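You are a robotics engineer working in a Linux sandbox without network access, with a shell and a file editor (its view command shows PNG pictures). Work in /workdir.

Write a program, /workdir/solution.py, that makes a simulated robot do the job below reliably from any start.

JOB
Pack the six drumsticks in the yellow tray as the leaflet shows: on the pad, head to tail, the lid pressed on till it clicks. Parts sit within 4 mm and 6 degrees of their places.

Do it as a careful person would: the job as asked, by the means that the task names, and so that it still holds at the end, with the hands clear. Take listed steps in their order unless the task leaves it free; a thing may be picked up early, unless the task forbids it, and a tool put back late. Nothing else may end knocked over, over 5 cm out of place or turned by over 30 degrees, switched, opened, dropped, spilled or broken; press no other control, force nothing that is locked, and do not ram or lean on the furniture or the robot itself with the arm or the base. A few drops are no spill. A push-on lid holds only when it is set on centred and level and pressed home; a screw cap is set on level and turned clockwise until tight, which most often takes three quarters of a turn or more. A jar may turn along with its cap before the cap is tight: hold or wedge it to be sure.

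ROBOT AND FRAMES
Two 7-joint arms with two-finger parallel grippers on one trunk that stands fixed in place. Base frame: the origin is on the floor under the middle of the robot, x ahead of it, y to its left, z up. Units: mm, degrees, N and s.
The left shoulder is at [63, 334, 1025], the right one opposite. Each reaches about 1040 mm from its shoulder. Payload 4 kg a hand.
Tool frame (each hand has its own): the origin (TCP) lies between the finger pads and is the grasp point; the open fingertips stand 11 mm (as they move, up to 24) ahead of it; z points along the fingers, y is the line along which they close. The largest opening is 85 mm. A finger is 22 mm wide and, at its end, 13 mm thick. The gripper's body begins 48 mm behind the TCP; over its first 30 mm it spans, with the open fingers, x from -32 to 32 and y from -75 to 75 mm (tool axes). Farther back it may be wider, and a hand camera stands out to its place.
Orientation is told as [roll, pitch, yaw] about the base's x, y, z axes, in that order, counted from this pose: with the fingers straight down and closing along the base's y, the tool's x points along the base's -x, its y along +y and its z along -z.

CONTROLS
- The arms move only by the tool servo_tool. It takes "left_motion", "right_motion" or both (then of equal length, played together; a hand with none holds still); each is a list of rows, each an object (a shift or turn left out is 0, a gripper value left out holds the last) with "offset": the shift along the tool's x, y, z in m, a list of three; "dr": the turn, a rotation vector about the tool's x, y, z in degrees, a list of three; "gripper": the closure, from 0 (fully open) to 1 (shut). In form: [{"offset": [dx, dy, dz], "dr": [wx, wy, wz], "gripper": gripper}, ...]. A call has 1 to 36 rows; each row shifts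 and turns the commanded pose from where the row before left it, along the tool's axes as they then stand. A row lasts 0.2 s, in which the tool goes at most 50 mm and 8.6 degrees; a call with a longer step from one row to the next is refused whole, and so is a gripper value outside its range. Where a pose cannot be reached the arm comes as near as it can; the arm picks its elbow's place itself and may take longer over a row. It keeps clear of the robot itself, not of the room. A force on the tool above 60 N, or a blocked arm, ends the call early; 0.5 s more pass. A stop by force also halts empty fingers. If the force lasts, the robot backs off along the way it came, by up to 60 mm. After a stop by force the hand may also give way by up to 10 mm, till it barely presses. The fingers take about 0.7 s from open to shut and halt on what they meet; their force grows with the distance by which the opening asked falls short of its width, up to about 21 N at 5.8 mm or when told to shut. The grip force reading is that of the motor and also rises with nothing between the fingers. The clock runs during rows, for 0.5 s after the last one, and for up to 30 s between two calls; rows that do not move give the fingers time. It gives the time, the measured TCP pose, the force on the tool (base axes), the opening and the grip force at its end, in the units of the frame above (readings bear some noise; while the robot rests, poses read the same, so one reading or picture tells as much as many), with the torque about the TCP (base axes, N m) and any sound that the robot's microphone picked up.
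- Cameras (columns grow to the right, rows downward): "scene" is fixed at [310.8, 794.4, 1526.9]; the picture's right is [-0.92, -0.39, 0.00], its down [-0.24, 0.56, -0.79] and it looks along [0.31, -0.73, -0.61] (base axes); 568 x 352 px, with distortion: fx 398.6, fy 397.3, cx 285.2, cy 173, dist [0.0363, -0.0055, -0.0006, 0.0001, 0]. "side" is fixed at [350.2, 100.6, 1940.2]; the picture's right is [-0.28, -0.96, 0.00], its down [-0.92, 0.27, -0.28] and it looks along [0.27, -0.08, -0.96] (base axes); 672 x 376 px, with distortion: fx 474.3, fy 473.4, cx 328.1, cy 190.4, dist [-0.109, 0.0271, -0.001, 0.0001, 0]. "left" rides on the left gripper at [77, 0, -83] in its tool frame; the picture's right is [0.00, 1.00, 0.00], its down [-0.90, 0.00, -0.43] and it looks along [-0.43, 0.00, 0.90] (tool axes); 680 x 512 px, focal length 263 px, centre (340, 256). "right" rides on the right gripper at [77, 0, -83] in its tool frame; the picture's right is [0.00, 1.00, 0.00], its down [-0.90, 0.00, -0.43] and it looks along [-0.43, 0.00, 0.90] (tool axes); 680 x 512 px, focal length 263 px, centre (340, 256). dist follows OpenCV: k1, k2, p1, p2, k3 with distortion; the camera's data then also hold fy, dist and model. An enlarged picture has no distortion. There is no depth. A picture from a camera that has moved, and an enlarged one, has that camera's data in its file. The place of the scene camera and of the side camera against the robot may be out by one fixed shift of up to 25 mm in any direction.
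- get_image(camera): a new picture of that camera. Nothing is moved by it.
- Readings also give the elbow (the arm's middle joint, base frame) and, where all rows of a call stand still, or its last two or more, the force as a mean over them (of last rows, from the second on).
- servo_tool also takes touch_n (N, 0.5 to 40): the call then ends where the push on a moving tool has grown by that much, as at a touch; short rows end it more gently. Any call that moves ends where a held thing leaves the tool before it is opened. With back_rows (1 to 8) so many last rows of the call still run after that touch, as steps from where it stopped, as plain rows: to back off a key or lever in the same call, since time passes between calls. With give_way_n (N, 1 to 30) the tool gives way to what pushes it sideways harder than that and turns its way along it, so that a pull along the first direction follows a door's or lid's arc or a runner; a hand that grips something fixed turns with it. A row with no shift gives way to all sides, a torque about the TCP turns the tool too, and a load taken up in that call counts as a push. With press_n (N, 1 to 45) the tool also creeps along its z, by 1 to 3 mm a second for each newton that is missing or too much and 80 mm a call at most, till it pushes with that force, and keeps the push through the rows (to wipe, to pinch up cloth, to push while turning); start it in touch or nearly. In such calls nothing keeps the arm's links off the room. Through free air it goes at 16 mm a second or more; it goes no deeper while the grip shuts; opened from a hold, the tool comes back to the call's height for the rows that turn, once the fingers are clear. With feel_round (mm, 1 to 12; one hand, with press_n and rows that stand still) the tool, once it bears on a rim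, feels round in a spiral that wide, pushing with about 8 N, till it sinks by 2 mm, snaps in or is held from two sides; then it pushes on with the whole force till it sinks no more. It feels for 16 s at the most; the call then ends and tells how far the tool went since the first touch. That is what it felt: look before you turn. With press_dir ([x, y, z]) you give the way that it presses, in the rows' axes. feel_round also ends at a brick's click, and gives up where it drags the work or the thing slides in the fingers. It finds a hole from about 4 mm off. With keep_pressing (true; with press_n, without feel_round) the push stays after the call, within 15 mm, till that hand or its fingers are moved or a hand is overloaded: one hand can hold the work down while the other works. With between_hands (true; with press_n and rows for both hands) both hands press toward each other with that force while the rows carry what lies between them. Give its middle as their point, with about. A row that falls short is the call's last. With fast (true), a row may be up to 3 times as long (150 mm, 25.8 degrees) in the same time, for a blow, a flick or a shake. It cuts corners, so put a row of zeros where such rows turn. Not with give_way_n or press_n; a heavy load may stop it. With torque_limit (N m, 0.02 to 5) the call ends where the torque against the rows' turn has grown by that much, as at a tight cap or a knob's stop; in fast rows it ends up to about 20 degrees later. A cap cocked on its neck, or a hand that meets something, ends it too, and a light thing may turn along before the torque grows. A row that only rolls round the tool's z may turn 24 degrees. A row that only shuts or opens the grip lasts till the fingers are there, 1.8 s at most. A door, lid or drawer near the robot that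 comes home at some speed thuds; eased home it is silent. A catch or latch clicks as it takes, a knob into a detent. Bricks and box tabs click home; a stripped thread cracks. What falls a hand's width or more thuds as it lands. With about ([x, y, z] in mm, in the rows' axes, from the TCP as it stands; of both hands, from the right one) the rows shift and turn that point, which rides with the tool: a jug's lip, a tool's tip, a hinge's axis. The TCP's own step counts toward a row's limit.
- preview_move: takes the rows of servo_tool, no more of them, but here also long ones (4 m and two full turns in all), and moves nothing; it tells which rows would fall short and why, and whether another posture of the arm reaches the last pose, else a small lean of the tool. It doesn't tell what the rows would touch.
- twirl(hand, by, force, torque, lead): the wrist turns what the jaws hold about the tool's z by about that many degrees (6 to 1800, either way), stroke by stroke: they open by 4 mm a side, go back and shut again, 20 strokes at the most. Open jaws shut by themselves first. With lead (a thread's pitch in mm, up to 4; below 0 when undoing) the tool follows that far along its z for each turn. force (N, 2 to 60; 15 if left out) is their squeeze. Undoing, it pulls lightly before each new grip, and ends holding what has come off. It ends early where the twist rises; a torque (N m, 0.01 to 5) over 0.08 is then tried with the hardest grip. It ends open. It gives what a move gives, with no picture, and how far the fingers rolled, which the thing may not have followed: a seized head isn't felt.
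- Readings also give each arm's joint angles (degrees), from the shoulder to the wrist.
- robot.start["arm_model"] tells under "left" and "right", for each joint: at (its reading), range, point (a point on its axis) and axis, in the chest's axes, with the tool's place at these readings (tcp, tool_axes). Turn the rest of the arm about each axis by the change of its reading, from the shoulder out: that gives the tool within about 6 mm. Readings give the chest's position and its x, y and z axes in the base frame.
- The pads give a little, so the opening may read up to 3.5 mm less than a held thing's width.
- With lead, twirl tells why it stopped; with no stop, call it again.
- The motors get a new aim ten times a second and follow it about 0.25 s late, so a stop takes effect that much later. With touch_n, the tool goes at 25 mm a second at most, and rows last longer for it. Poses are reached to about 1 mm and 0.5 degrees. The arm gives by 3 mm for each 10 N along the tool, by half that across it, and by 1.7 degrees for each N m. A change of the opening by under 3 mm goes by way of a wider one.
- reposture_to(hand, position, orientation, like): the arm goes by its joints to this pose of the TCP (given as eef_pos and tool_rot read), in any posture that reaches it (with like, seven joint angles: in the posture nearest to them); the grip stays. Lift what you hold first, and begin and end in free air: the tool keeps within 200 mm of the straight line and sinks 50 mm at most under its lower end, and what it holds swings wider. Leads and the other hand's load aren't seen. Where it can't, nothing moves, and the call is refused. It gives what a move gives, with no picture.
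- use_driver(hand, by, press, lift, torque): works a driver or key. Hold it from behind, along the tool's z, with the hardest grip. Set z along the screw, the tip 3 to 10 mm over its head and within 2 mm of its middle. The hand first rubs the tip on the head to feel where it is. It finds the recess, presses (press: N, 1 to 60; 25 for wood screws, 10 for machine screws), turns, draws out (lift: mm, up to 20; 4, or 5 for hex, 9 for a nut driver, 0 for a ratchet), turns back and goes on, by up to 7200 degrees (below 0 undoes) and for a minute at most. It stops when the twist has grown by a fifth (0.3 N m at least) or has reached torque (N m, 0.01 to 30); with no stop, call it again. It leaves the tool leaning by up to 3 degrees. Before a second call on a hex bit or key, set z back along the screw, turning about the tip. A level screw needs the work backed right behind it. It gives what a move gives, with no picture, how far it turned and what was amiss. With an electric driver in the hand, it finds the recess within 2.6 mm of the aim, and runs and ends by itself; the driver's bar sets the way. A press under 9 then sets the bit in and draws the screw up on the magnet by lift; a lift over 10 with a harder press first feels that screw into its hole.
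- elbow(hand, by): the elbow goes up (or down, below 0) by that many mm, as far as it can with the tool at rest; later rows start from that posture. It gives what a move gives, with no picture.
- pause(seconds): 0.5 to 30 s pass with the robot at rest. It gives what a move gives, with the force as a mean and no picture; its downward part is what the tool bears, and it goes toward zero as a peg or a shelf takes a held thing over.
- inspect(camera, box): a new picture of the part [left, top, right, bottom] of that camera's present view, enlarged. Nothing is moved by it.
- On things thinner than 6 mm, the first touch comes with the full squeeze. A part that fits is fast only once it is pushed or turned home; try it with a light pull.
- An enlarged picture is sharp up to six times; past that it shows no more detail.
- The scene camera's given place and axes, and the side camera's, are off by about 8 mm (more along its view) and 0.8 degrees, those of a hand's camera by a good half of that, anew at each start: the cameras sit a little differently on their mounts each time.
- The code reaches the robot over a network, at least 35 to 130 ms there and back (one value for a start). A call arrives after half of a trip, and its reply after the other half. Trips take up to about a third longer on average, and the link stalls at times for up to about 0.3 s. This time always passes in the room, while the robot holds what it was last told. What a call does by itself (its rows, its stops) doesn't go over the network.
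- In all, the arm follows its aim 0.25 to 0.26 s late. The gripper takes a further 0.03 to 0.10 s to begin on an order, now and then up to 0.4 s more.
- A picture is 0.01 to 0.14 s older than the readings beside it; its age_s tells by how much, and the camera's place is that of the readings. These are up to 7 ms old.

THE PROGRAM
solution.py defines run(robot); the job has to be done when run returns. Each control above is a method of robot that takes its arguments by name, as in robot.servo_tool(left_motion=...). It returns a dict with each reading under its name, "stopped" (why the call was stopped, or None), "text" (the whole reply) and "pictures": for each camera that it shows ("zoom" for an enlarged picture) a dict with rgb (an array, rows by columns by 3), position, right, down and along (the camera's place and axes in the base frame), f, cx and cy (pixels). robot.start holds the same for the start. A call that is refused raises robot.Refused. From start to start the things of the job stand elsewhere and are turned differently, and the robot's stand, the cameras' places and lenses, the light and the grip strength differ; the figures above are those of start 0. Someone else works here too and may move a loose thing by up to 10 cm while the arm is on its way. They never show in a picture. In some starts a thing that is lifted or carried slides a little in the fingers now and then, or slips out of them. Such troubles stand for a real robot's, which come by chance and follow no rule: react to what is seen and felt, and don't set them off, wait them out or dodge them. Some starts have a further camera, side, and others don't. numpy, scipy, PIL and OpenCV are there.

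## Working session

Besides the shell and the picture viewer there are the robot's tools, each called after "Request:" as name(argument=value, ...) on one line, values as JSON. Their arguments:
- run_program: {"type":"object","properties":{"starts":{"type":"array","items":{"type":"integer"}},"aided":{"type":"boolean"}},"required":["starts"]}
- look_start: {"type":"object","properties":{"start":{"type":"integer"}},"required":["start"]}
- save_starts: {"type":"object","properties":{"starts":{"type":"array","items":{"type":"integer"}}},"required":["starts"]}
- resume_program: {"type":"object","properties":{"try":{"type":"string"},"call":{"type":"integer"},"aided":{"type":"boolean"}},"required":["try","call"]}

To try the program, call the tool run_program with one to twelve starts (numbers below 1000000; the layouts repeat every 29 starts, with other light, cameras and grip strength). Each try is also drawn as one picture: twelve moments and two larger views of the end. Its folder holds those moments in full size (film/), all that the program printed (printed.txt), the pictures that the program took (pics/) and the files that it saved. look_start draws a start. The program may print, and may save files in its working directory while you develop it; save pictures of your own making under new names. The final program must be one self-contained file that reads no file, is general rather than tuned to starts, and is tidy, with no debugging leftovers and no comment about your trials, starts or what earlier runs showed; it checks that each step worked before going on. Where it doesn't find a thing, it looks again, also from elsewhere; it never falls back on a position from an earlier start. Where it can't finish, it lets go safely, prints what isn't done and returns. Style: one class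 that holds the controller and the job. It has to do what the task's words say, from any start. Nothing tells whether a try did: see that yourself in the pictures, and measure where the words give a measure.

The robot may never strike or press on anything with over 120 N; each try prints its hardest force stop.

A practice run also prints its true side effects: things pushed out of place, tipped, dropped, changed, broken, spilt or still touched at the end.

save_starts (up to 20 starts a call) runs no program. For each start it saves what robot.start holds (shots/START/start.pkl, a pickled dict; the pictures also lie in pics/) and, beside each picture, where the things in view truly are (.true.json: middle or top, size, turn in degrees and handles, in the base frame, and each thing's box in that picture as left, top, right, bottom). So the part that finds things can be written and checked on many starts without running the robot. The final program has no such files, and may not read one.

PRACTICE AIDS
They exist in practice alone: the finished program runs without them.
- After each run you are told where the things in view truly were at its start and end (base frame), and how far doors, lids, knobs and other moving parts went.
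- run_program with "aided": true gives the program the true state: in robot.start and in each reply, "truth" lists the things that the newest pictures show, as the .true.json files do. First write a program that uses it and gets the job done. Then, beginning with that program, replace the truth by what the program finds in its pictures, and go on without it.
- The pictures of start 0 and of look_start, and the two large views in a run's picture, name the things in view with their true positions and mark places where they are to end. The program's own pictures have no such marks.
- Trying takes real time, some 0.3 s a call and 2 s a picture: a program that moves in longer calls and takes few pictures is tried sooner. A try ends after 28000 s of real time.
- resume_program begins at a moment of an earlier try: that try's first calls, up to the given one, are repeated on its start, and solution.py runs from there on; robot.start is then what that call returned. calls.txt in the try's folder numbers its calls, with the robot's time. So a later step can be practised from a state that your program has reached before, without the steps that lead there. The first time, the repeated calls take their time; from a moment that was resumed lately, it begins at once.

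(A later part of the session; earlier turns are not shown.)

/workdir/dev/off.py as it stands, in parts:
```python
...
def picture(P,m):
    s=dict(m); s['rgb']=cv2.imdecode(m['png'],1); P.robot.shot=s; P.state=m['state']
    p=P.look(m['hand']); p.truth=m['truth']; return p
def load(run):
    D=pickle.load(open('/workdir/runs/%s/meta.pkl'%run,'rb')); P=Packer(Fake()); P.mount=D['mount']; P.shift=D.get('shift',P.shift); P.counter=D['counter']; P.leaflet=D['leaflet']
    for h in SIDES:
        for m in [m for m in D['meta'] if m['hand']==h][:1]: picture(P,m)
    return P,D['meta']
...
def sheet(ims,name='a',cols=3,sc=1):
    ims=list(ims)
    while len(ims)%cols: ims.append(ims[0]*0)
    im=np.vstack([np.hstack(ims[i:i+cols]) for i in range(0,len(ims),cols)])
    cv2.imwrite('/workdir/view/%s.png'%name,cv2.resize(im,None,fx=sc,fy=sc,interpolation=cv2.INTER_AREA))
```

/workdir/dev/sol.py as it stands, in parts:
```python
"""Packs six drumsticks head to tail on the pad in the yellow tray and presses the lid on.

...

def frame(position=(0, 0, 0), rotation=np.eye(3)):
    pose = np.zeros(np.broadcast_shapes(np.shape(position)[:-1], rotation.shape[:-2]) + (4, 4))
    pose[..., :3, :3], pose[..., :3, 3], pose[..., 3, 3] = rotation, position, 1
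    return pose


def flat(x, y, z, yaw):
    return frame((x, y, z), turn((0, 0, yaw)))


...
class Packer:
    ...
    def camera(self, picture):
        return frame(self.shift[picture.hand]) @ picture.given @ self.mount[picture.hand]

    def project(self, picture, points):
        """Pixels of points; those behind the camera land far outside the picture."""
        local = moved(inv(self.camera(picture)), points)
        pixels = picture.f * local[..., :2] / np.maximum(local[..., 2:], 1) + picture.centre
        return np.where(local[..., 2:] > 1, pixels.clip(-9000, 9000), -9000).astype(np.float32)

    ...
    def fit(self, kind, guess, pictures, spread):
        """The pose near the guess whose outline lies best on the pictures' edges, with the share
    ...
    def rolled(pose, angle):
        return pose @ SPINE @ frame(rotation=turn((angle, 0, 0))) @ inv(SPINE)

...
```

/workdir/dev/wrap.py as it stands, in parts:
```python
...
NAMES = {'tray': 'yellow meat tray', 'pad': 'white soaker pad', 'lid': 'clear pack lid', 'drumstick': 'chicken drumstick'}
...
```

```bash
cd /workdir/dev; cat > t24.py <<'EOF'
import pickle,glob,collections,sys
C=collections.Counter(); ex={}
for f in sorted(glob.glob('../runs/01[2-6]*/meta.pkl')+glob.glob('../runs/020*/meta.pkl')):
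    M=pickle.load(open(f,'rb'))['meta']; seen=set()
    for n,m in enumerate(M):
        if m['load'] is not None: continue
        for t in m['truth'] or []:
            if 'drum' in t['name'] and 'leaf' not in t['name'] and t['tilt']>12:
                k=(tuple(t['centre']),t['tilt'])
                if k not in seen:
                    seen.add(k); key=(int(round(t['tilt']/3)*3)); C[key]+=1; ex.setdefault(key,[]).append((f.split('/')[2],n,t['centre'],t['tilt'],t['yaw']))
for k in sorted(C): print(k,C[k],ex[k][0], [e[2][2] for e in ex[k]][:14])
print(t)
EOF
python3 t24.py
```

```text
15 3 ('020_start12', 55, [588.0, 24.0, 879.0], 16, 97.0) [879.0, 875.0, 874.0]
18 1 ('020_start12', 43, [604.0, 16.0, 881.0], 18, 85.0) [881.0]
27 2 ('020_start18', 26, [595.0, -75.0, 863.0], 28, 174.0) [863.0, 863.0]
30 43 ('012_start2', 53, [765.0, -150.0, 862.0], 31, -174.0) [862.0, 866.0, 858.0, 866.0, 862.0, 886.0, 885.0, 862.0, 887.0, 862.0, 862.0, 887.0, 862.0, 887.0]
33 9 ('013_start0', 6, [582.0, -201.0, 884.0], 32, 0.0) [884.0, 887.0, 888.0, 875.0, 875.0, 875.0, 875.0, 875.0, 885.0]
36 4 ('016_start7', 55, [524.0, -38.0, 874.0], 35, 118.0) [874.0, 875.0, 875.0, 875.0]
39 2 ('016_start13', 52, [755.0, -69.0, 877.0], 38, 125.0) [877.0, 875.0]
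45 1 ('020_start21', 64, [567.0, -195.0, 866.0], 45, -141.0) [866.0]
69 11 ('020_start12', 28, [549.0, -100.0, 859.0], 69, 134.0) [859.0, 859.0, 859.0, 859.0, 859.0, 859.0, 863.0, 863.0, 863.0, 863.0, 863.0]
72 2 ('020_start18', 105, [668.0, 42.0, 885.0], 71, -37.0) [885.0, 885.0]
147 1 ('020_start20', 59, [639.0, -298.0, 858.0], 147, -167.0) [858.0]
168 4 ('020_start20', 104, [613.0, -333.0, 856.0], 169, -144.0) [856.0, 860.0, 860.0, 860.0]
{'name': 'measuring jug', 'centre': [1110.0, 80.0, 912.0], 'size': [173.0, 120.0, 145.0], 'yaw': -90.0, 'tilt': 0, 'foot_top_z': [840.0, 985.0], 'handles': [[1110.0, 0.0, 920.0]]}
```

```bash
cd /workdir/dev; cat > t25.py <<'EOF'
import sys,glob,os
exec(open('off.py').read())
R=(0,31,-31,69,-69,111,-111,147,-147,180); print(' '*38,*['%4d'%r for r in R])
ims=[];out=[]
for run,lo,hi,step in (('020_start20',140,181,2),('020_start12',60,80,9),('020_start18',60,80,9),('020_start15',60,80,6),('020_start14',60,80,4)):
    P,meta=load(run); k=0
    for n,m in enumerate(meta):
        for t in m['truth'] or []:
            if t['name']==NAMES['drumstick'] and lo<t['tilt']<hi and m['load'] is None:
                p=None; c=np.array(t['centre']); eye=np.array(m['position'])
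                if norm(eye-c)>330: continue
                k+=1
                if k%step: continue
                p=picture(P,m); base=flat(c[0],c[1],c[2]-(15.5 if hi>100 else 18.5),t['yaw'])
                F=[P.fit('drumstick',P.rolled(base,r),[p],np.array([3,3,2,1,1.5,3])) for r in R]
                if F[0].in_view<0.8: continue
                print(run[4:],'%3d'%n,'tilt %3d'%t['tilt'],'d %3d'%norm(eye-c),'%-9s'%m['caller'][:9],*['%4d'%(100*f.support) for f in F])
                u=P.project(p,c[None])[0].astype(int); r=int(263*90/norm(eye-c)); im=cv2.getRectSubPix(p.rgb[...,::-1].astype(np.uint8),(2*r,2*r),tuple(map(float,u))); im=cv2.resize(im,(260,260)); cv2.putText(im,'%d #%d'%(t['tilt'],n),(5,20),0,0.6,(0,0,255),2); ims.append(im)
sheet(ims[:24],cols=6)
EOF
python3 t25.py | head -70
```

```text
                                          0   31  -31   69  -69  111 -111  147 -147  180
start20  60 tilt 147 d 213 views       73   83   69   75   84   77   72   70   90   75
start20  69 tilt 147 d 262 views       67   83   53   78   65   63   80   54   83   66
start20  84 tilt 147 d 195 pick        71   72   62   56   54   46   59   57   71   65
start20  96 tilt 147 d 146 pick        82   89   56   83   61   73   77   58   89   74
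start20 102 tilt 147 d 150 pick        74   82   67   69   65   57   64   50   91   70
start20 105 tilt 169 d 198 pick        91   87   83   73   69   60   60   72   81   94
start20 111 tilt 169 d 251 views       80   80   72   65   66   64   69   70   78   81
start20 113 tilt 169 d 196 pick        74   71   71   60   65   54   55   65   66   80
start20 118 tilt 169 d 199 views       65   65   68   65   60   64   63   64   63   71
start20 123 tilt 169 d 308 pick        64   67   70   63   70   70   58   73   69   63
start20 128 tilt 169 d 238 views       84   82   78   72   64   70   68   77   79   83
start12  96 tilt  69 d 222 views       60   71   69   90   81   85   81   73   71   60
start12 106 tilt  69 d 179 pick        56   73   64   86   83   67   77   65   72   58
start12 117 tilt  69 d 137 pick        61   75   66   83   77   60   69   61   72   60
start12 154 tilt  69 d 275 views       80   81   73   94   73   72   89   77   83   90
start12 173 tilt  69 d 185 set_down    59   72   70   87   83   70   79   64   75   60
start18 113 tilt  71 d 144 pick        60   61   69   72   71   63   56   62   55   59
start18 139 tilt  69 d 175 pick        52   63   63   71   82   73   82   70   62   57
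start18 155 tilt  69 d 179 pick        64   73   74   75   81   70   60   72   60   64
start18 164 tilt  69 d 196 pick        57   64   73   80   81   73   67   69   61   61
start18 173 tilt  69 d 197 views       67   77   75   72   88   75   73   74   78   68
start18 183 tilt  69 d 202 views       59   66   67   73   86   74   85   70   69   62
start18 192 tilt  69 d 238 views       60   60   74   76   80   76   75   74   59   61
start18 201 tilt  69 d 195 pick        57   63   71   79   81   72   67   68   61   61
start18 210 tilt  69 d 187 views       66   71   68   68   89   75   73   71   88   70
start15  89 tilt  69 d 200 views       63   73   70   75   88   77   88   76   76   65
start15 107 tilt  69 d 177 pick        55   65   72   81   83   74   70   68   63   58
start15 110 tilt  69 d 225 views       68   79   74   73   90   78   80   73   86   68
start15 117 tilt  69 d 271 views       76   63   87   73   83   82   73   81   64   75
start15 120 tilt  69 d 188 pick        61   59   75   76   80   74   69   70   59   62
start15 130 tilt  69 d 191 pick        67   80   73   77   85   74   65   75   69   68
start15 133 tilt  69 d 297 views       68   65   83   71   84   85   71   81   61   70
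start15 137 tilt  69 d 191 pick        73   81   75   70   84   74   63   77   66   71
start15 143 tilt  69 d 185 pick        68   77   74   78   87   77   65   76   63   66
```

View /workdir/view/a.png

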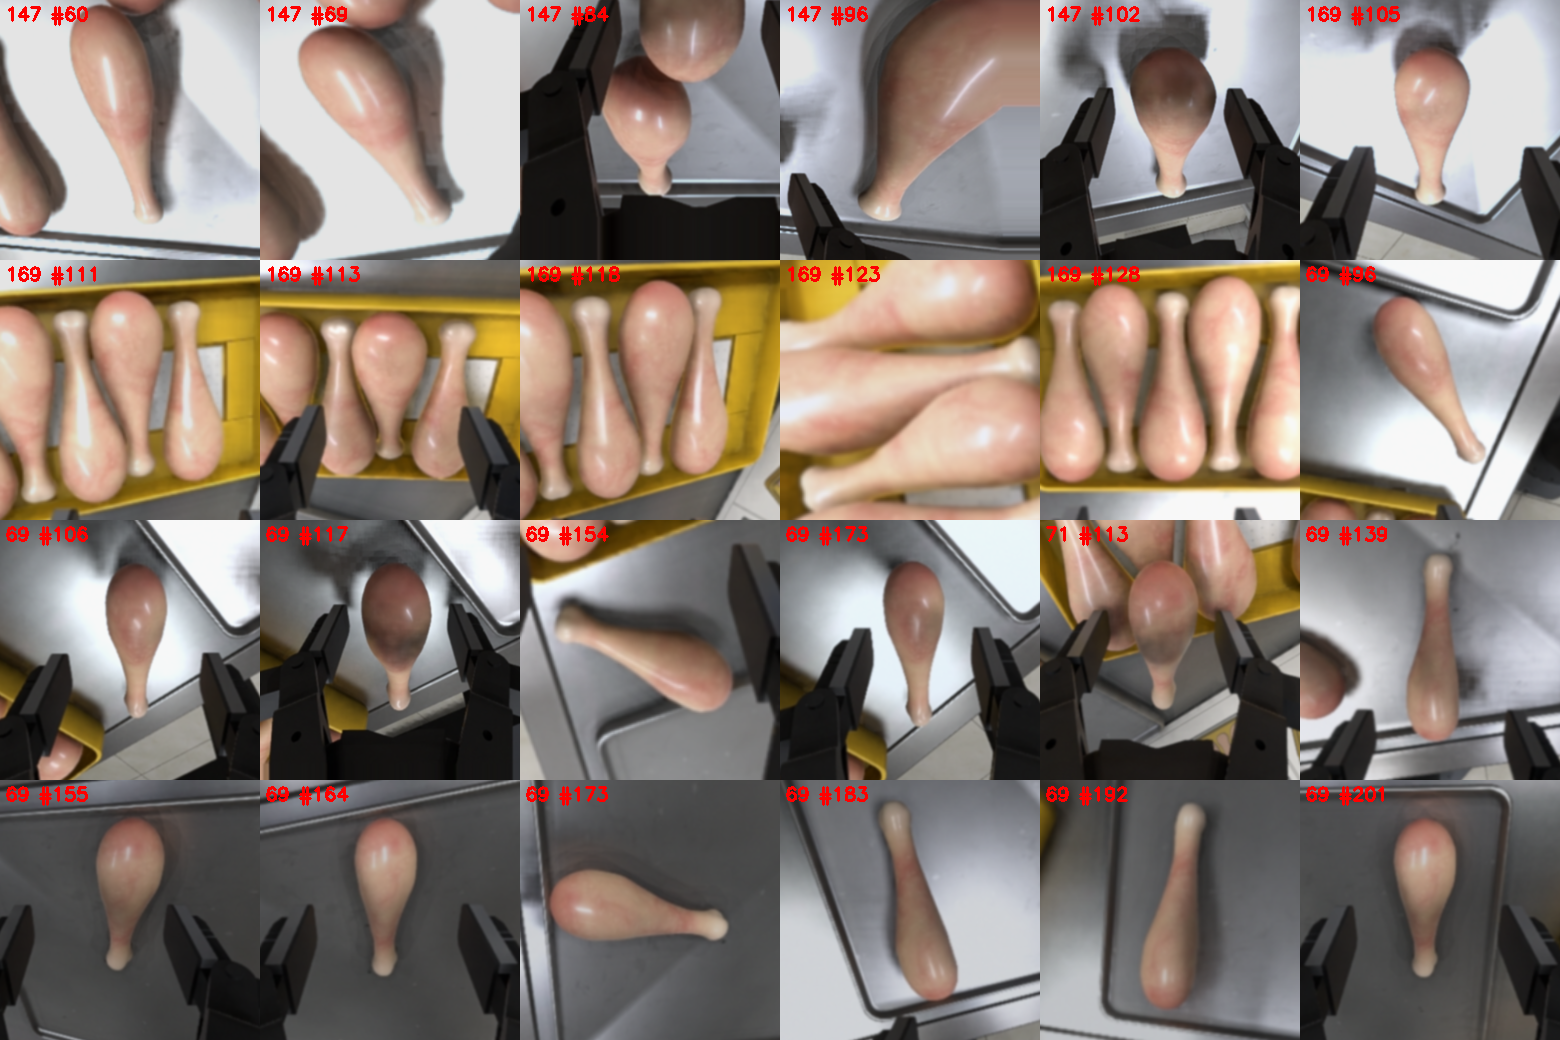

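```bash
cd /workdir/dev; cat > t26.py <<'EOF'
import sys,glob,os
exec(open('off.py').read())
R=(0,31,-31,69,-69,111,-111,147,-147,180); print(' '*34,*['%4d'%r for r in R])
for run in sys.argv[1:]:
    P,meta=load(run); done=set(); cnt={}
    for n,m in enumerate(meta[:-1]):
        if not (m['caller']=='views' and meta[n+1]['caller']=='views'): continue
        for t in m['truth'] or []:
            key=(tuple(t['centre']),t['tilt'])
            if t['name']!=NAMES['drumstick'] or key in done or key not in [(tuple(u['centre']),u['tilt']) for u in meta[n+1]['truth']]: continue
            c=np.array(t['centre']); b=round(t['tilt']/15)
            if max(norm(np.array(q['position'])-c) for q in meta[n:n+2])>300 or cnt.get(b,0)>=(2 if b<4 else 3) or c[2]>868: continue
            ps=[picture(P,q) for q in meta[n:n+2]]; base=flat(c[0],c[1],c[2]-(15.5 if t['tilt']>100 else 18.5),t['yaw'])
            F=[P.fit('drumstick',P.rolled(base,r),ps,np.array([3,3,2,1,1.5,3])) for r in R]
            if F[0].in_view<0.8: continue
            cnt[b]=cnt.get(b,0)+1
            if b<4: done.add(key)
            a=[np.degrees(np.arctan2(*(inv(base)@P.camera(p))[1:3,3])) for p in ps]; best=np.argmax([f.support for f in F])
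            print(run[9:],'%3d'%n,'tilt %3d z %d'%(t['tilt'],c[2]),'az %3d %3d'%tuple(a),*['%3d%s'%(100*f.support,'*' if i==best else ' ') for i,f in enumerate(F)])
EOF
(python3 t26.py 020_start20 020_start12 020_start15 > /tmp/a.txt & python3 t26.py 020_start18 020_start14 020_start21 >/tmp/b.txt; wait); cat /tmp/a.txt; tail -n +2 /tmp/b.txt
```

```text
                                      0   31  -31   69  -69  111 -111  147 -147  180
20  35 tilt   0 z 865 az -19  -4  87*  84   78   69   66   64   73   74   82   83 
20  35 tilt   0 z 865 az  -2  14  87*  79   81   59   67   64   67   81   74   83 
20  53 tilt  31 z 866 az   6 -13  79   88*  73   71   66   68   70   74   81   79 
20  59 tilt 147 z 858 az -14  15  77   86   68   72   69   69   71   68   90*  77 
20 111 tilt 169 z 860 az -12  -2  79   78   75   68   69   68   71   74   78   80*
12  28 tilt   0 z 858 az  18   0  93*  80   88   63   73   68   63   85   77   90 
12  28 tilt  69 z 859 az  -9   7  66   73   73   90*  76   83   81   79   72   67 
12  29 tilt  69 z 859 az   7 -28  65   77   69   88   60   90*  60   70   77   66 
12  43 tilt   0 z 865 az -19  -7  88*  86   81   70   68   67   75   75   84   84 
12  90 tilt  69 z 859 az -37 -14  76   79   73   93*  74   71   84   82   80   82 
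15  32 tilt  31 z 866 az  -9  -3  78   78   90*  69   66   68   71   80   86   78 
15  32 tilt   0 z 865 az -19 -17  86*  83   78   73   65   61   77   71   85   82 
15  38 tilt   0 z 862 az  40  21  92*  78   81   70   75   78   67   82   73   83 
15  38 tilt  31 z 866 az   2  20  82   70   87*  61   69   69   57   83   74   79 
15  44 tilt  69 z 863 az  -8   2  63   69   72   77   86*  79   83   75   72   65 
15  89 tilt  69 z 863 az -16   4  61   63   71   77   85*  82   73   72   61   63 
15  89 tilt  69 z 863 az   1  19  68   76   67   75   88*  78   81   72   79   69 
18  26 tilt   0 z 862 az  11  24  72*  65   67   57   60   63   59   71   58   69 
18  26 tilt   0 z 862 az  31  37  84*  78   71   71   72   80   68   70   67   75 
18  26 tilt  28 z 863 az  -3 -15  87   91*  76   63   60   61   66   77   84   89 
18  86 tilt  28 z 863 az -41 -22  88   93*  70   82   66   65   83   67   91   86 
18 127 tilt  69 z 863 az  26  38  85   74   80   72   87*  84   68   80   73   85 
18 157 tilt  69 z 863 az -12   8  66   71   72   74   85*  77   76   71   73   65 
18 162 tilt  69 z 863 az -12  10  64   70   70   72   86*  76   77   73   74   67 
14  45 tilt   0 z 865 az  34  18  90*  79   80   72   78   78   70   80   76   84 
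14  45 tilt   0 z 865 az  19   1  83*  75   78   59   62   66   57   75   69   79 
14 107 tilt  11 z 866 az   2   7  88*  85   83   61   69   62   67   86   80   87 
14 151 tilt  31 z 862 az  25   4  77   93*  71   74   73   75   72   77   82   76 
21  51 tilt   0 z 865 az   0   4  83*  80   82   58   63   60   62   78   73   83 
21  51 tilt   0 z 862 az -18 -36  73*  69   63   59   58   55   64   58   68   67 
21  51 tilt  31 z 862 az -12 -28  73   71   85*  72   72   68   75   74   72   72 
21  64 tilt  45 z 866 az   0  17  66   85*  68   74   72   76   70   72   81   68 
21  70 tilt  31 z 863 az  -8 -22  74   80*  65   70   60   59   64   70   76   78 
```

```bash
cd /workdir && wc -l dev/sol.py dev/wrap.py && sed -n 1,420p dev/sol.py
```

```text
 1374 dev/sol.py
  118 dev/wrap.py
 1492 total
"""Packs six drumsticks head to tail on the pad in the yellow tray and presses the lid on.

All seeing is done with the two hand cameras: a thing is spotted by its colour in a top view and
then measured by fitting its outline to the edges in the picture. Lengths are in mm and angles in
degrees. A pose is a 4 x 4 matrix, in the base frame unless said otherwise. A thing's own frame
has its origin under its middle, z up and x along its length (a drumstick's towards its knob).
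"""
from dataclasses import dataclass, replace
from itertools import product
from types import SimpleNamespace as Record

import cv2
import numpy as np
from numpy.linalg import inv, norm
from scipy import ndimage
from scipy.interpolate import PchipInterpolator
from scipy.optimize import least_squares, linear_sum_assignment
from scipy.spatial.transform import Rotation


# ---------------------------------------------------------------------------------- geometry

def turn(vector):
    return Rotation.from_rotvec(np.array(vector, float), degrees=True).as_matrix()


def frame(position=(0, 0, 0), rotation=np.eye(3)):
    pose = np.zeros(np.broadcast_shapes(np.shape(position)[:-1], rotation.shape[:-2]) + (4, 4))
    pose[..., :3, :3], pose[..., :3, 3], pose[..., 3, 3] = rotation, position, 1
    return pose


def flat(x, y, z, yaw):
    return frame((x, y, z), turn((0, 0, yaw)))


def nudge(step):
    """The pose given by a shift and a rotation vector."""
    return frame(step[:3], turn(step[3:]))


def gap(start, end):
    """The shift and rotation vector from one pose to another, in the axes of the first."""
    step = inv(start) @ end
    return np.r_[step[:3, 3], Rotation.from_matrix(step[:3, :3]).as_rotvec(degrees=True)]


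def near(first, second, distance, angle=180):
    step = gap(first, second)
    return norm(step[:3]) <= distance and norm(step[3:]) <= angle


def raised(pose, height):
    return frame((0, 0, height)) @ pose


def moved(pose, points):
    return points @ np.swapaxes(pose[..., :3, :3], -1, -2) + pose[..., None, :3, 3]


def unit(vectors):
    return vectors / np.maximum(norm(vectors, axis=-1, keepdims=True), 1e-9)


def box(xs, ys, zs):
    return np.array(list(product(xs, ys, zs)), float)


def wrap(angle):
    return (angle + 180) % 360 - 180


def heading(vector):
    return np.degrees(np.arctan2(vector[..., 1], vector[..., 0]))


def pointing(yaw, lean):
    """Tool axes: fingers down, turned by yaw, then leant by a level rotation vector."""
    return turn(np.asarray(lean) @ np.eye(3)[:2]) @ turn(np.multiply.outer(yaw, UP)) @ DOWN


def slopes(poses):
    """The angles by which the x and the y axis point upwards."""
    return np.degrees(np.arcsin(poses[..., 2, :2].clip(-1, 1)))


def yaw_and_lean(pose):
    lean = unit(np.cross(-UP, pose[:3, 2])) * np.degrees(np.arccos(np.clip(-pose[2, 2], -1, 1)))
    return heading((turn(-lean) @ pose[:3, :3] @ DOWN)[:, 0]), lean[:2]


def fingertip(opening):
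    """How far the fingertips stand ahead of the TCP."""
    return np.sqrt(57.1 ** 2 - (opening / 2 - 5) ** 2) - 32


def slab(size, rim=None):
    """Points on a box's top or, with rim, on its rim and on a floor inside at that height."""
    half = np.divide(size[:2], 2)
    points = box(*(np.linspace(-side, side, int(side / 1.5)) for side in half), size[2:])
    if rim:
        points[(np.abs(points[:, :2]) < half - 5).all(1), 2] = rim
    return points


def drumstick_skin():
    """Points and normals of a drumstick's surface, as a grid of rings along its length."""
    x, half_width, half_height, middle = np.array([
        (-62.5, 0, 0, 18), (-61.5, 6.3, 6.1, 18), (-59, 11.6, 10.8, 18), (-55, 16.1, 14.3, 18),
        (-49, 19.6, 16.7, 18.1), (-42, 22.2, 17.5, 18.2), (-34, 22.7, 17.7, 18.3),
        (-25, 22.2, 17.1, 18.3), (-15, 20.2, 15.9, 17.9), (-5, 16.9, 13.5, 17.1),
        (5, 13.8, 11.1, 15.9), (15, 11.1, 9.2, 14.5), (25, 8.9, 7.6, 13.1), (35, 7.8, 6.7, 11.9),
        (43, 8.4, 7.3, 11.2), (49, 9.9, 8.1, 10.8), (54, 11.9, 9.1, 10.5), (58, 10.9, 8.2, 10.3),
        (61, 7.9, 6.1, 10.2), (62.5, 0, 0, 10.1)]).T
    along, around = np.linspace(0, np.pi, 49)[1:-1, None], np.linspace(0, 2 * np.pi, 25)
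    a, b, z = (PchipInterpolator(np.arccos(x / x[0]), values)(along)
               for values in (half_width, half_height, middle))
    cos, sin = np.cos(around), np.sin(around)
    points = np.dstack([x[0] * np.cos(along) + 0 * cos, a * cos, z + b * sin])
    ring = np.dstack([0 * a * cos, -a * sin, b * cos])
    return points, unit(np.cross(ring, np.gradient(points, axis=0)))


# --------------------------------------------------------------------------------- the robot

UP = np.array([0, 0, 1.0])
DOWN = np.diag([-1.0, 1.0, -1.0])
SIDES = {'left': 1, 'right': -1}
SHOULDER = np.array([60, 330, 1025.0])
UPPER_ARM, FOREARM, WRIST = 420.8, 314.3, 309.5
EASY_JOINTS = [0, 15, 0, 80, 0, 90, 0]
CAMERA = frame((77, 0, -83), turn((0, -25.47, 0)) @ turn((0, 0, 90)))
HAND_HULL = np.vstack([box((98,), (-22, 22), (-70, -105)), box((60,), (-22, 22), (-60,)),
                       box((-32, 32), (-75, 75), (-48,)), box((-45, 80), (-48, 48), (-170,))])

# -------------------------------------------------------------------------------- the things

TRAY = (241.7, 143.7, 30)
TRAY_FLOOR = 7
PAD = (180, 56, 3)
PLAY = 3                 # of the pad in its recess in the tray's floor
LID = (250, 152, 47.5)
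LABEL = (100, 40)
STRIPE = 11.7
SKIN, SKIN_NORMALS = drumstick_skin()
SPINE = frame((-34, 0, 18.3), turn((0, 5, 0)))   # the line about which a drumstick rolls
ROLLS = (0, 31, -31)                             # a drumstick also comes to rest rolled

# What the fingertips keep off: they may touch a floor, but pass a little over all else.
SURFACES = {'tray': slab((*TRAY[:2], TRAY[2] + 1), TRAY_FLOOR), 'pad': slab(PAD),
            'lid': slab((*LID[:2], 40)), 'drumstick': SKIN.reshape(-1, 3) + 1.5 * UP}

# For each part: its bounding box; the points where the fingers may hold it, the best first; its
# width there; how far the fingertips go past such a point, and by how much less they may; the
# opening they come with; the leans that the grasp allows; and the distance and angle from its
# place beyond which the part is set again.
PARTS = {
    'pad': Record(size=PAD, holds=[(x, 0, 1.5) for x in (0, 30, -30, 60, -60)], width=56, bite=3,
                  spare=2.5, opening=65, pitches=range(-35, 36, 5), rolls=[0], tolerance=(2.3, 2.2)),
    'drumstick': Record(size=(125, 46, 36), holds=[(-31, 0, 18.3)], width=45.5, bite=2.5, spare=6,
                        opening=62, pitches=range(-35, 36, 5), rolls=range(-15, 16, 5),
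                        tolerance=(2.9, 4.5)),
    'lid': Record(size=LID, holds=[(0, 0, 42)], width=46, bite=5, spare=0, opening=66,
                  pitches=range(-20, 21, 5), rolls=range(-6, 7, 2), tolerance=(3.9, 3)),
}

# The leaflet's steps, each with its place in the tray's frame: the pad, three drumsticks one
# way, three the other way between them, and the lid.
STEPS = [Record(kind='pad', place=flat(0, 0, 4, 0)),
         *(Record(kind='drumstick', place=flat(36.6 * (slot - 2.5), -2 * way, TRAY_FLOOR, 90 * way))
           for slot, way in ((0, 1), (2, 1), (4, 1), (1, -1), (3, -1), (5, -1))),
         Record(kind='lid', place=flat(0, 0, 24, 0))]

COUNTER_HEIGHTS = np.arange(750, 930, 25)   # the heights at which the tray is sought at first
LIFT = 60                # parts are carried this far over their places
CLOSE = 12               # the height of the last aim before a part goes in
SQUEEZE = 15             # the fingers are told to close by this much more than a part's width
STRADDLE = 64            # the opening with which the fingertips come down to slide the pad
DRIFT = 0.1              # a dropped drumstick slips towards its head by this share of the drop
RELAY = 45               # the cost of setting a part down on the way and taking it anew

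# Weights of a picture's channels (yellow, white, red, warm, bright) that fall off at an edge.
YELLOW_EDGE, WHITE_EDGE, RED_EDGE = np.eye(5)[:3]
SKIN_EDGE = np.array([0, 0.6, 1.5, 1.5, 0.5])
TRACE_STEP = 0.25
OUTLINE_TRUST = {'tray': 0.5, 'pad': 3, 'drumstick': 0.3, 'lid': 5}

# How far a pose may be from its guess: along the thing's x, y, z and about them.
ROUGH = np.array([8, 8, 8, 3, 4, 7])
FALLEN = np.array([5, 5, 6, 4, 5, 4])
LYING = np.array([5, 5, 3, 1.5, 2, 4])
HELD = np.array([4, 3, 4, 2, 5, 3])
STANDING = np.array([3, 3, 1, 0.1, 0.1, 1.5])


@dataclass
class Job:
    """One move of a part by one hand."""
    kind: str
    hand: str
    pose: np.ndarray            # where the part lies
    grasp: np.ndarray           # the tool's pose in the part's frame
    target: np.ndarray
    cost: float
    place: np.ndarray = None    # the target in the tray's frame, if the part is being packed
    sliding: str = None         # 'between' or 'under' the fingertips, if the part isn't lifted


class Packer:
    """The controller and the job."""

    def __init__(self, robot):
        self.robot, self.state = robot, robot.start
        self.random = np.random.default_rng(0)
        self.mount = {hand: np.eye(4) for hand in SIDES}     # each camera's error on its mount
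        self.shift = {hand: np.zeros(3) for hand in SIDES}   # makes both cameras agree
        self.bias = {hand: np.zeros(3) for hand in SIDES}    # from the reading to the camera's tool
        self.balance = {}
        self.parked = set()
        self.job = self.load = None
        self.clicked = False
        self.counter = self.tray = self.leaflet = None
        self.loose = {kind: [] for kind in PARTS}
        self.rests = {kind: [] for kind in PARTS}            # where parts lay before they were taken
        self.packed = set()
        self.misses = []                                     # grasps that came to nothing
        self.doubts = 0                                      # jobs in a row that took hold of nothing
        self.lost_at = None
        self.begun = 0
        self.surveys = 0

    # ------------------------------------------------------------------------------ moving

    def call(self, control, **arguments):
        self.state = getattr(self.robot, control)(**arguments)
        self.clicked |= any(word in str(self.state.get('heard')) for word in ('snap', 'click'))
        return self.state

    def reading(self, hand):
        angles = Rotation.from_euler('xyz', self.state[f'{hand}_tool_rot'], degrees=True)
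        return frame(self.state[f'{hand}_eef_pos'], angles.as_matrix() @ DOWN)

    def tool(self, hand):
        return frame(self.shift[hand] + self.bias[hand]) @ self.reading(hand)

    def opening(self, hand):
        return self.state[f'{hand}_gripper_width']

    def roll(self, hand):
        return -SIDES[hand] * self.state[f'{hand}_joint angles'][6]

    def grip(self, hand, opening):
        closure = float(np.clip((85.3 - opening) / 84.7, 0, 1))
        self.call('servo_tool', **{f'{hand}_motion': [{'gripper': closure}]})

    @staticmethod
    def posture(hand, poses):
        """With the elbow up: the wrist's distance and bearing, its bend and its roll."""
        fingers = poses[..., :3, 2]
        reach = poses[..., :3, 3] - WRIST * fingers - SHOULDER * (1, SIDES[hand], 1)
        span, along = norm(reach, axis=-1, keepdims=True), unit(reach)
        cos = np.clip((span ** 2 + FOREARM ** 2 - UPPER_ARM ** 2) / (2 * span * FOREARM), -1, 1)
        forearm = cos * along - np.sqrt(1 - cos ** 2) * unit(UP - along[..., 2:] * along)
        hinge = np.einsum('...i,...ij->...j', np.cross(forearm, fingers), poses[..., :3, :3])
        return Record(span=span[..., 0], bearing=heading(reach),
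                      bend=np.degrees(np.arccos((forearm * fingers).sum(-1))),
                      roll=np.degrees(np.arctan2(hinge[..., 0], -hinge[..., 1])))

    def strain(self, hand, poses):
        """0 for easy poses, 1 at the arm's limits and more beyond them."""
        arm = self.posture(hand, poses)
        return np.max([0 * arm.span, (arm.span - 695) / 32, (arm.bend - 100) / 13,
                       (45 - arm.bend) / 10, (np.abs(arm.roll) - 140) / 28], axis=0)

    def room(self, poses, points=HAND_HULL):
        """How far these points of the tool keep from the leaflet."""
        if self.leaflet is None:
            return np.full(poses.shape[:-2], np.inf)
        return moved(inv(self.leaflet) @ poses, points)[..., 2].min(-1)

    def effort(self, hand, poses):
        """What it costs to go to these poses; infinite where the hand can't or mustn't."""
        strain, room = self.strain(hand, poses), self.room(poses)
        free = (room > 8) & (moved(poses, HAND_HULL)[..., 2].min(-1) > self.counter + 50)
        return np.where(free & (strain < 1), 12 * strain ** 2 + np.maximum(25 - room, 0), np.inf)

    @staticmethod
    def shares(distance, angle, stride):
        """The progress after each row of a move that starts and ends gently."""
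        count = int(np.ceil(max(distance / stride, angle / 7.5, 1e-3)))
        steps = np.ones(count) if count < 3 else np.r_[0.5, np.ones(count - 1), 0.5]
        return np.cumsum(steps) / steps.sum()

    def route(self, hand, start, roll, goal, loaded):
        """Poses along a way to the goal that suits the wrist and keeps off the leaflet."""
        (yaw, lean), (end_yaw, end_lean) = yaw_and_lean(start), yaw_and_lean(goal)
        first, last = self.posture(hand, start), self.posture(hand, goal)
        swing = last.bearing - first.bearing + last.roll - roll
        swing += wrap(end_yaw - yaw - swing)
        shift = goal[:3, 3] - start[:3, 3]
        angle = abs(swing) + norm(end_lean - lean)
        hull = HAND_HULL
        if loaded:
            x, y, z = PARTS[loaded.kind].size
            corners = box((-x / 2, x / 2), (-y / 2, y / 2), (0, z))
            hull = np.vstack([hull, moved(loaded.held, corners)])
        ways = []
        for back, up in ((0, 0), (25, 10), (50, 20), (80, 35), (120, 50), (160, 70)):
            share = self.shares(norm(shift) + 2.5 * back, angle, 30 if loaded else 40)
            bow = np.outer(np.sin(np.pi * share), (-back, 0, up))
            if loaded:
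                slant = gap(start, frame(rotation=turn(-swing * UP)) @ goal)[3:]
                axes = turn(np.outer(share * swing, UP)) @ start[:3, :3] @ turn(np.outer(share, slant))
            else:
                axes = pointing(yaw + share * swing, lean + np.outer(share, end_lean - lean))
            poses = frame(start[:3, 3] + np.outer(share, shift) + bow, axes)
            room, strain = self.room(poses, hull), self.strain(hand, poses)
            spare = min(25, self.room(start, hull) - 2, room[-1] - 2)
            detour = back / (12 if loaded else 200)     # a load should stay over the counter
            ways.append((max(spare - room.min(), 0) + 100 * max(strain.max() - 1, 0) + detour, poses))
        return min(ways, key=lambda way: way[0])[1]

    @staticmethod
    def rows(start, poses):
        steps = (gap(a, b) for a, b in zip([start, *poses], poses))
        return [{'offset': (step[:3] / 1000).tolist(), 'dr': step[3:].tolist()} for step in steps]

    def follow(self, hand, poses, **limits):
        """Goes through the poses; False if something stopped the arm or it fell short."""
        self.parked.discard(hand)
        rows = self.rows(self.tool(hand), poses)
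        for first in range(0, len(rows), 36):
            if first and not near(self.tool(hand), poses[first - 1], 15, 6):
                return False
            if self.call('servo_tool', **{f'{hand}_motion': rows[first:first + 36]}, **limits)['stopped']:
                return False
        return True

    def can_follow(self, hand, poses):
        try:
            reply = self.robot.preview_move(**{f'{hand}_motion': self.rows(self.tool(hand), poses)})
        except self.robot.Refused:
            return False
        return 'fall short' not in reply['text']

    def glide(self, hand, goal, stride=15, **limits):
        """A short, straight move."""
        start = self.tool(hand)
        step = gap(start, goal)
        shares = self.shares(norm(step[:3]), 2 * norm(step[3:]), stride)
        return self.follow(hand, [start @ nudge(share * step) for share in shares], **limits)

    def settle(self, hand, goal, touch=5):
        """Goes to the goal gently and exactly; False if the hand meets something."""
        for _ in range(4):
            if near(self.tool(hand), goal, 0.7, 0.4):
                break
            if not self.glide(hand, goal, stride=5, touch_n=touch):
                return False
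        return True

    def travel(self, hand, goal):
        """A long move through free air; tells whether the hand got there."""
        done = self.follow(hand, self.route(hand, self.tool(hand), self.roll(hand), goal, self.load))
        return done and near(self.tool(hand), goal, 10, 4)

    def park(self, hand):
        """Takes the hand out of the way and eases the arm's posture."""
        if hand in self.parked:
            return
        position = np.array([400, 400 * SIDES[hand], 1120.0])
        home = frame(position, pointing(180, (0, 0)))
        self.travel(hand, home)
        joints = self.state[f'{hand}_joint angles']
        if joints[1] < 0 or abs(joints[4]) > 25 or not near(self.tool(hand), home, 15, 5):
            try:
                self.call('reposture_to', hand=hand, position=position.tolist(),
                          orientation=[0, 0, 180], like=EASY_JOINTS)
            except self.robot.Refused:
                pass
        self.parked.add(hand)

    @staticmethod
    def other(hand):
        return 'left' if hand == 'right' else 'right'

    def make_way(self, hand):
        self.park(self.other(hand))

    # ------------------------------------------------------------------------------ seeing

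    def look(self, hand):
        """A picture of the hand's camera, with its colours balanced and the gripper masked."""
        shot = self.robot.get_image(camera=hand)['pictures'][hand]
        axes = Rotation.from_matrix(np.array([shot['right'], shot['down'], shot['along']]).T)
        rgb = cv2.GaussianBlur(shot['rgb'].astype(np.float32), (0, 0), 0.8)
        if hand not in self.balance:
            top, low = rgb.max(2), rgb.min(2)
            grey = rgb[(low > 50) & (top < 240) & (low > 0.7 * top)]
            self.balance[hand] = np.median(grey.mean(1, keepdims=True) / grey, axis=0)
        rgb = np.minimum(rgb * self.balance[hand], 255 * self.balance[hand].min())
        r, g, b = rgb.transpose(2, 0, 1)
        yellow = np.minimum(r, g) - b
        picture = Record(hand=hand, given=frame(shot['position'], axes.as_matrix()), rgb=rgb,
                         f=shot['f'], centre=np.array([shot['cx'], shot['cy']]) - 0.5,
                         channels=np.dstack([yellow, rgb.min(2), r - g, r - b, r, yellow / (r + 20)]),
                         tints=self.tints(rgb), clear=np.ones(r.shape, np.float32))
        self.bias[hand] = (picture.given @ inv(CAMERA) - self.reading(hand))[:3, 3]
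        half, tip = self.opening(hand) / 2, fingertip(self.opening(hand))
        pieces = (box((-11, 10), (half, half + 8), (tip, tip - 38)),
                  box((-12, 12), (half + 5, half + 16), (tip - 22, tip - 45)),
                  np.vstack([box((12,), (half + 8, half + 20), (tip - 38,)),
                             box((-7, 9), (half + 38,), (tip - 50, tip - 62))]),
                  np.vstack([box((19,), (half - 2, half + 14), (tip - 42,)), box((19,), (6, 36), (-80,))]),
                  box((13,), (half / 2 + 28, 110), (-54, -80)),
                  box((32,), (0, 40), (-57, -85)))
        for piece, side in product(pieces, (1, -1)):
            self.cover(picture, moved(self.tool(hand), piece * (1, side, 1)))
        return picture
```

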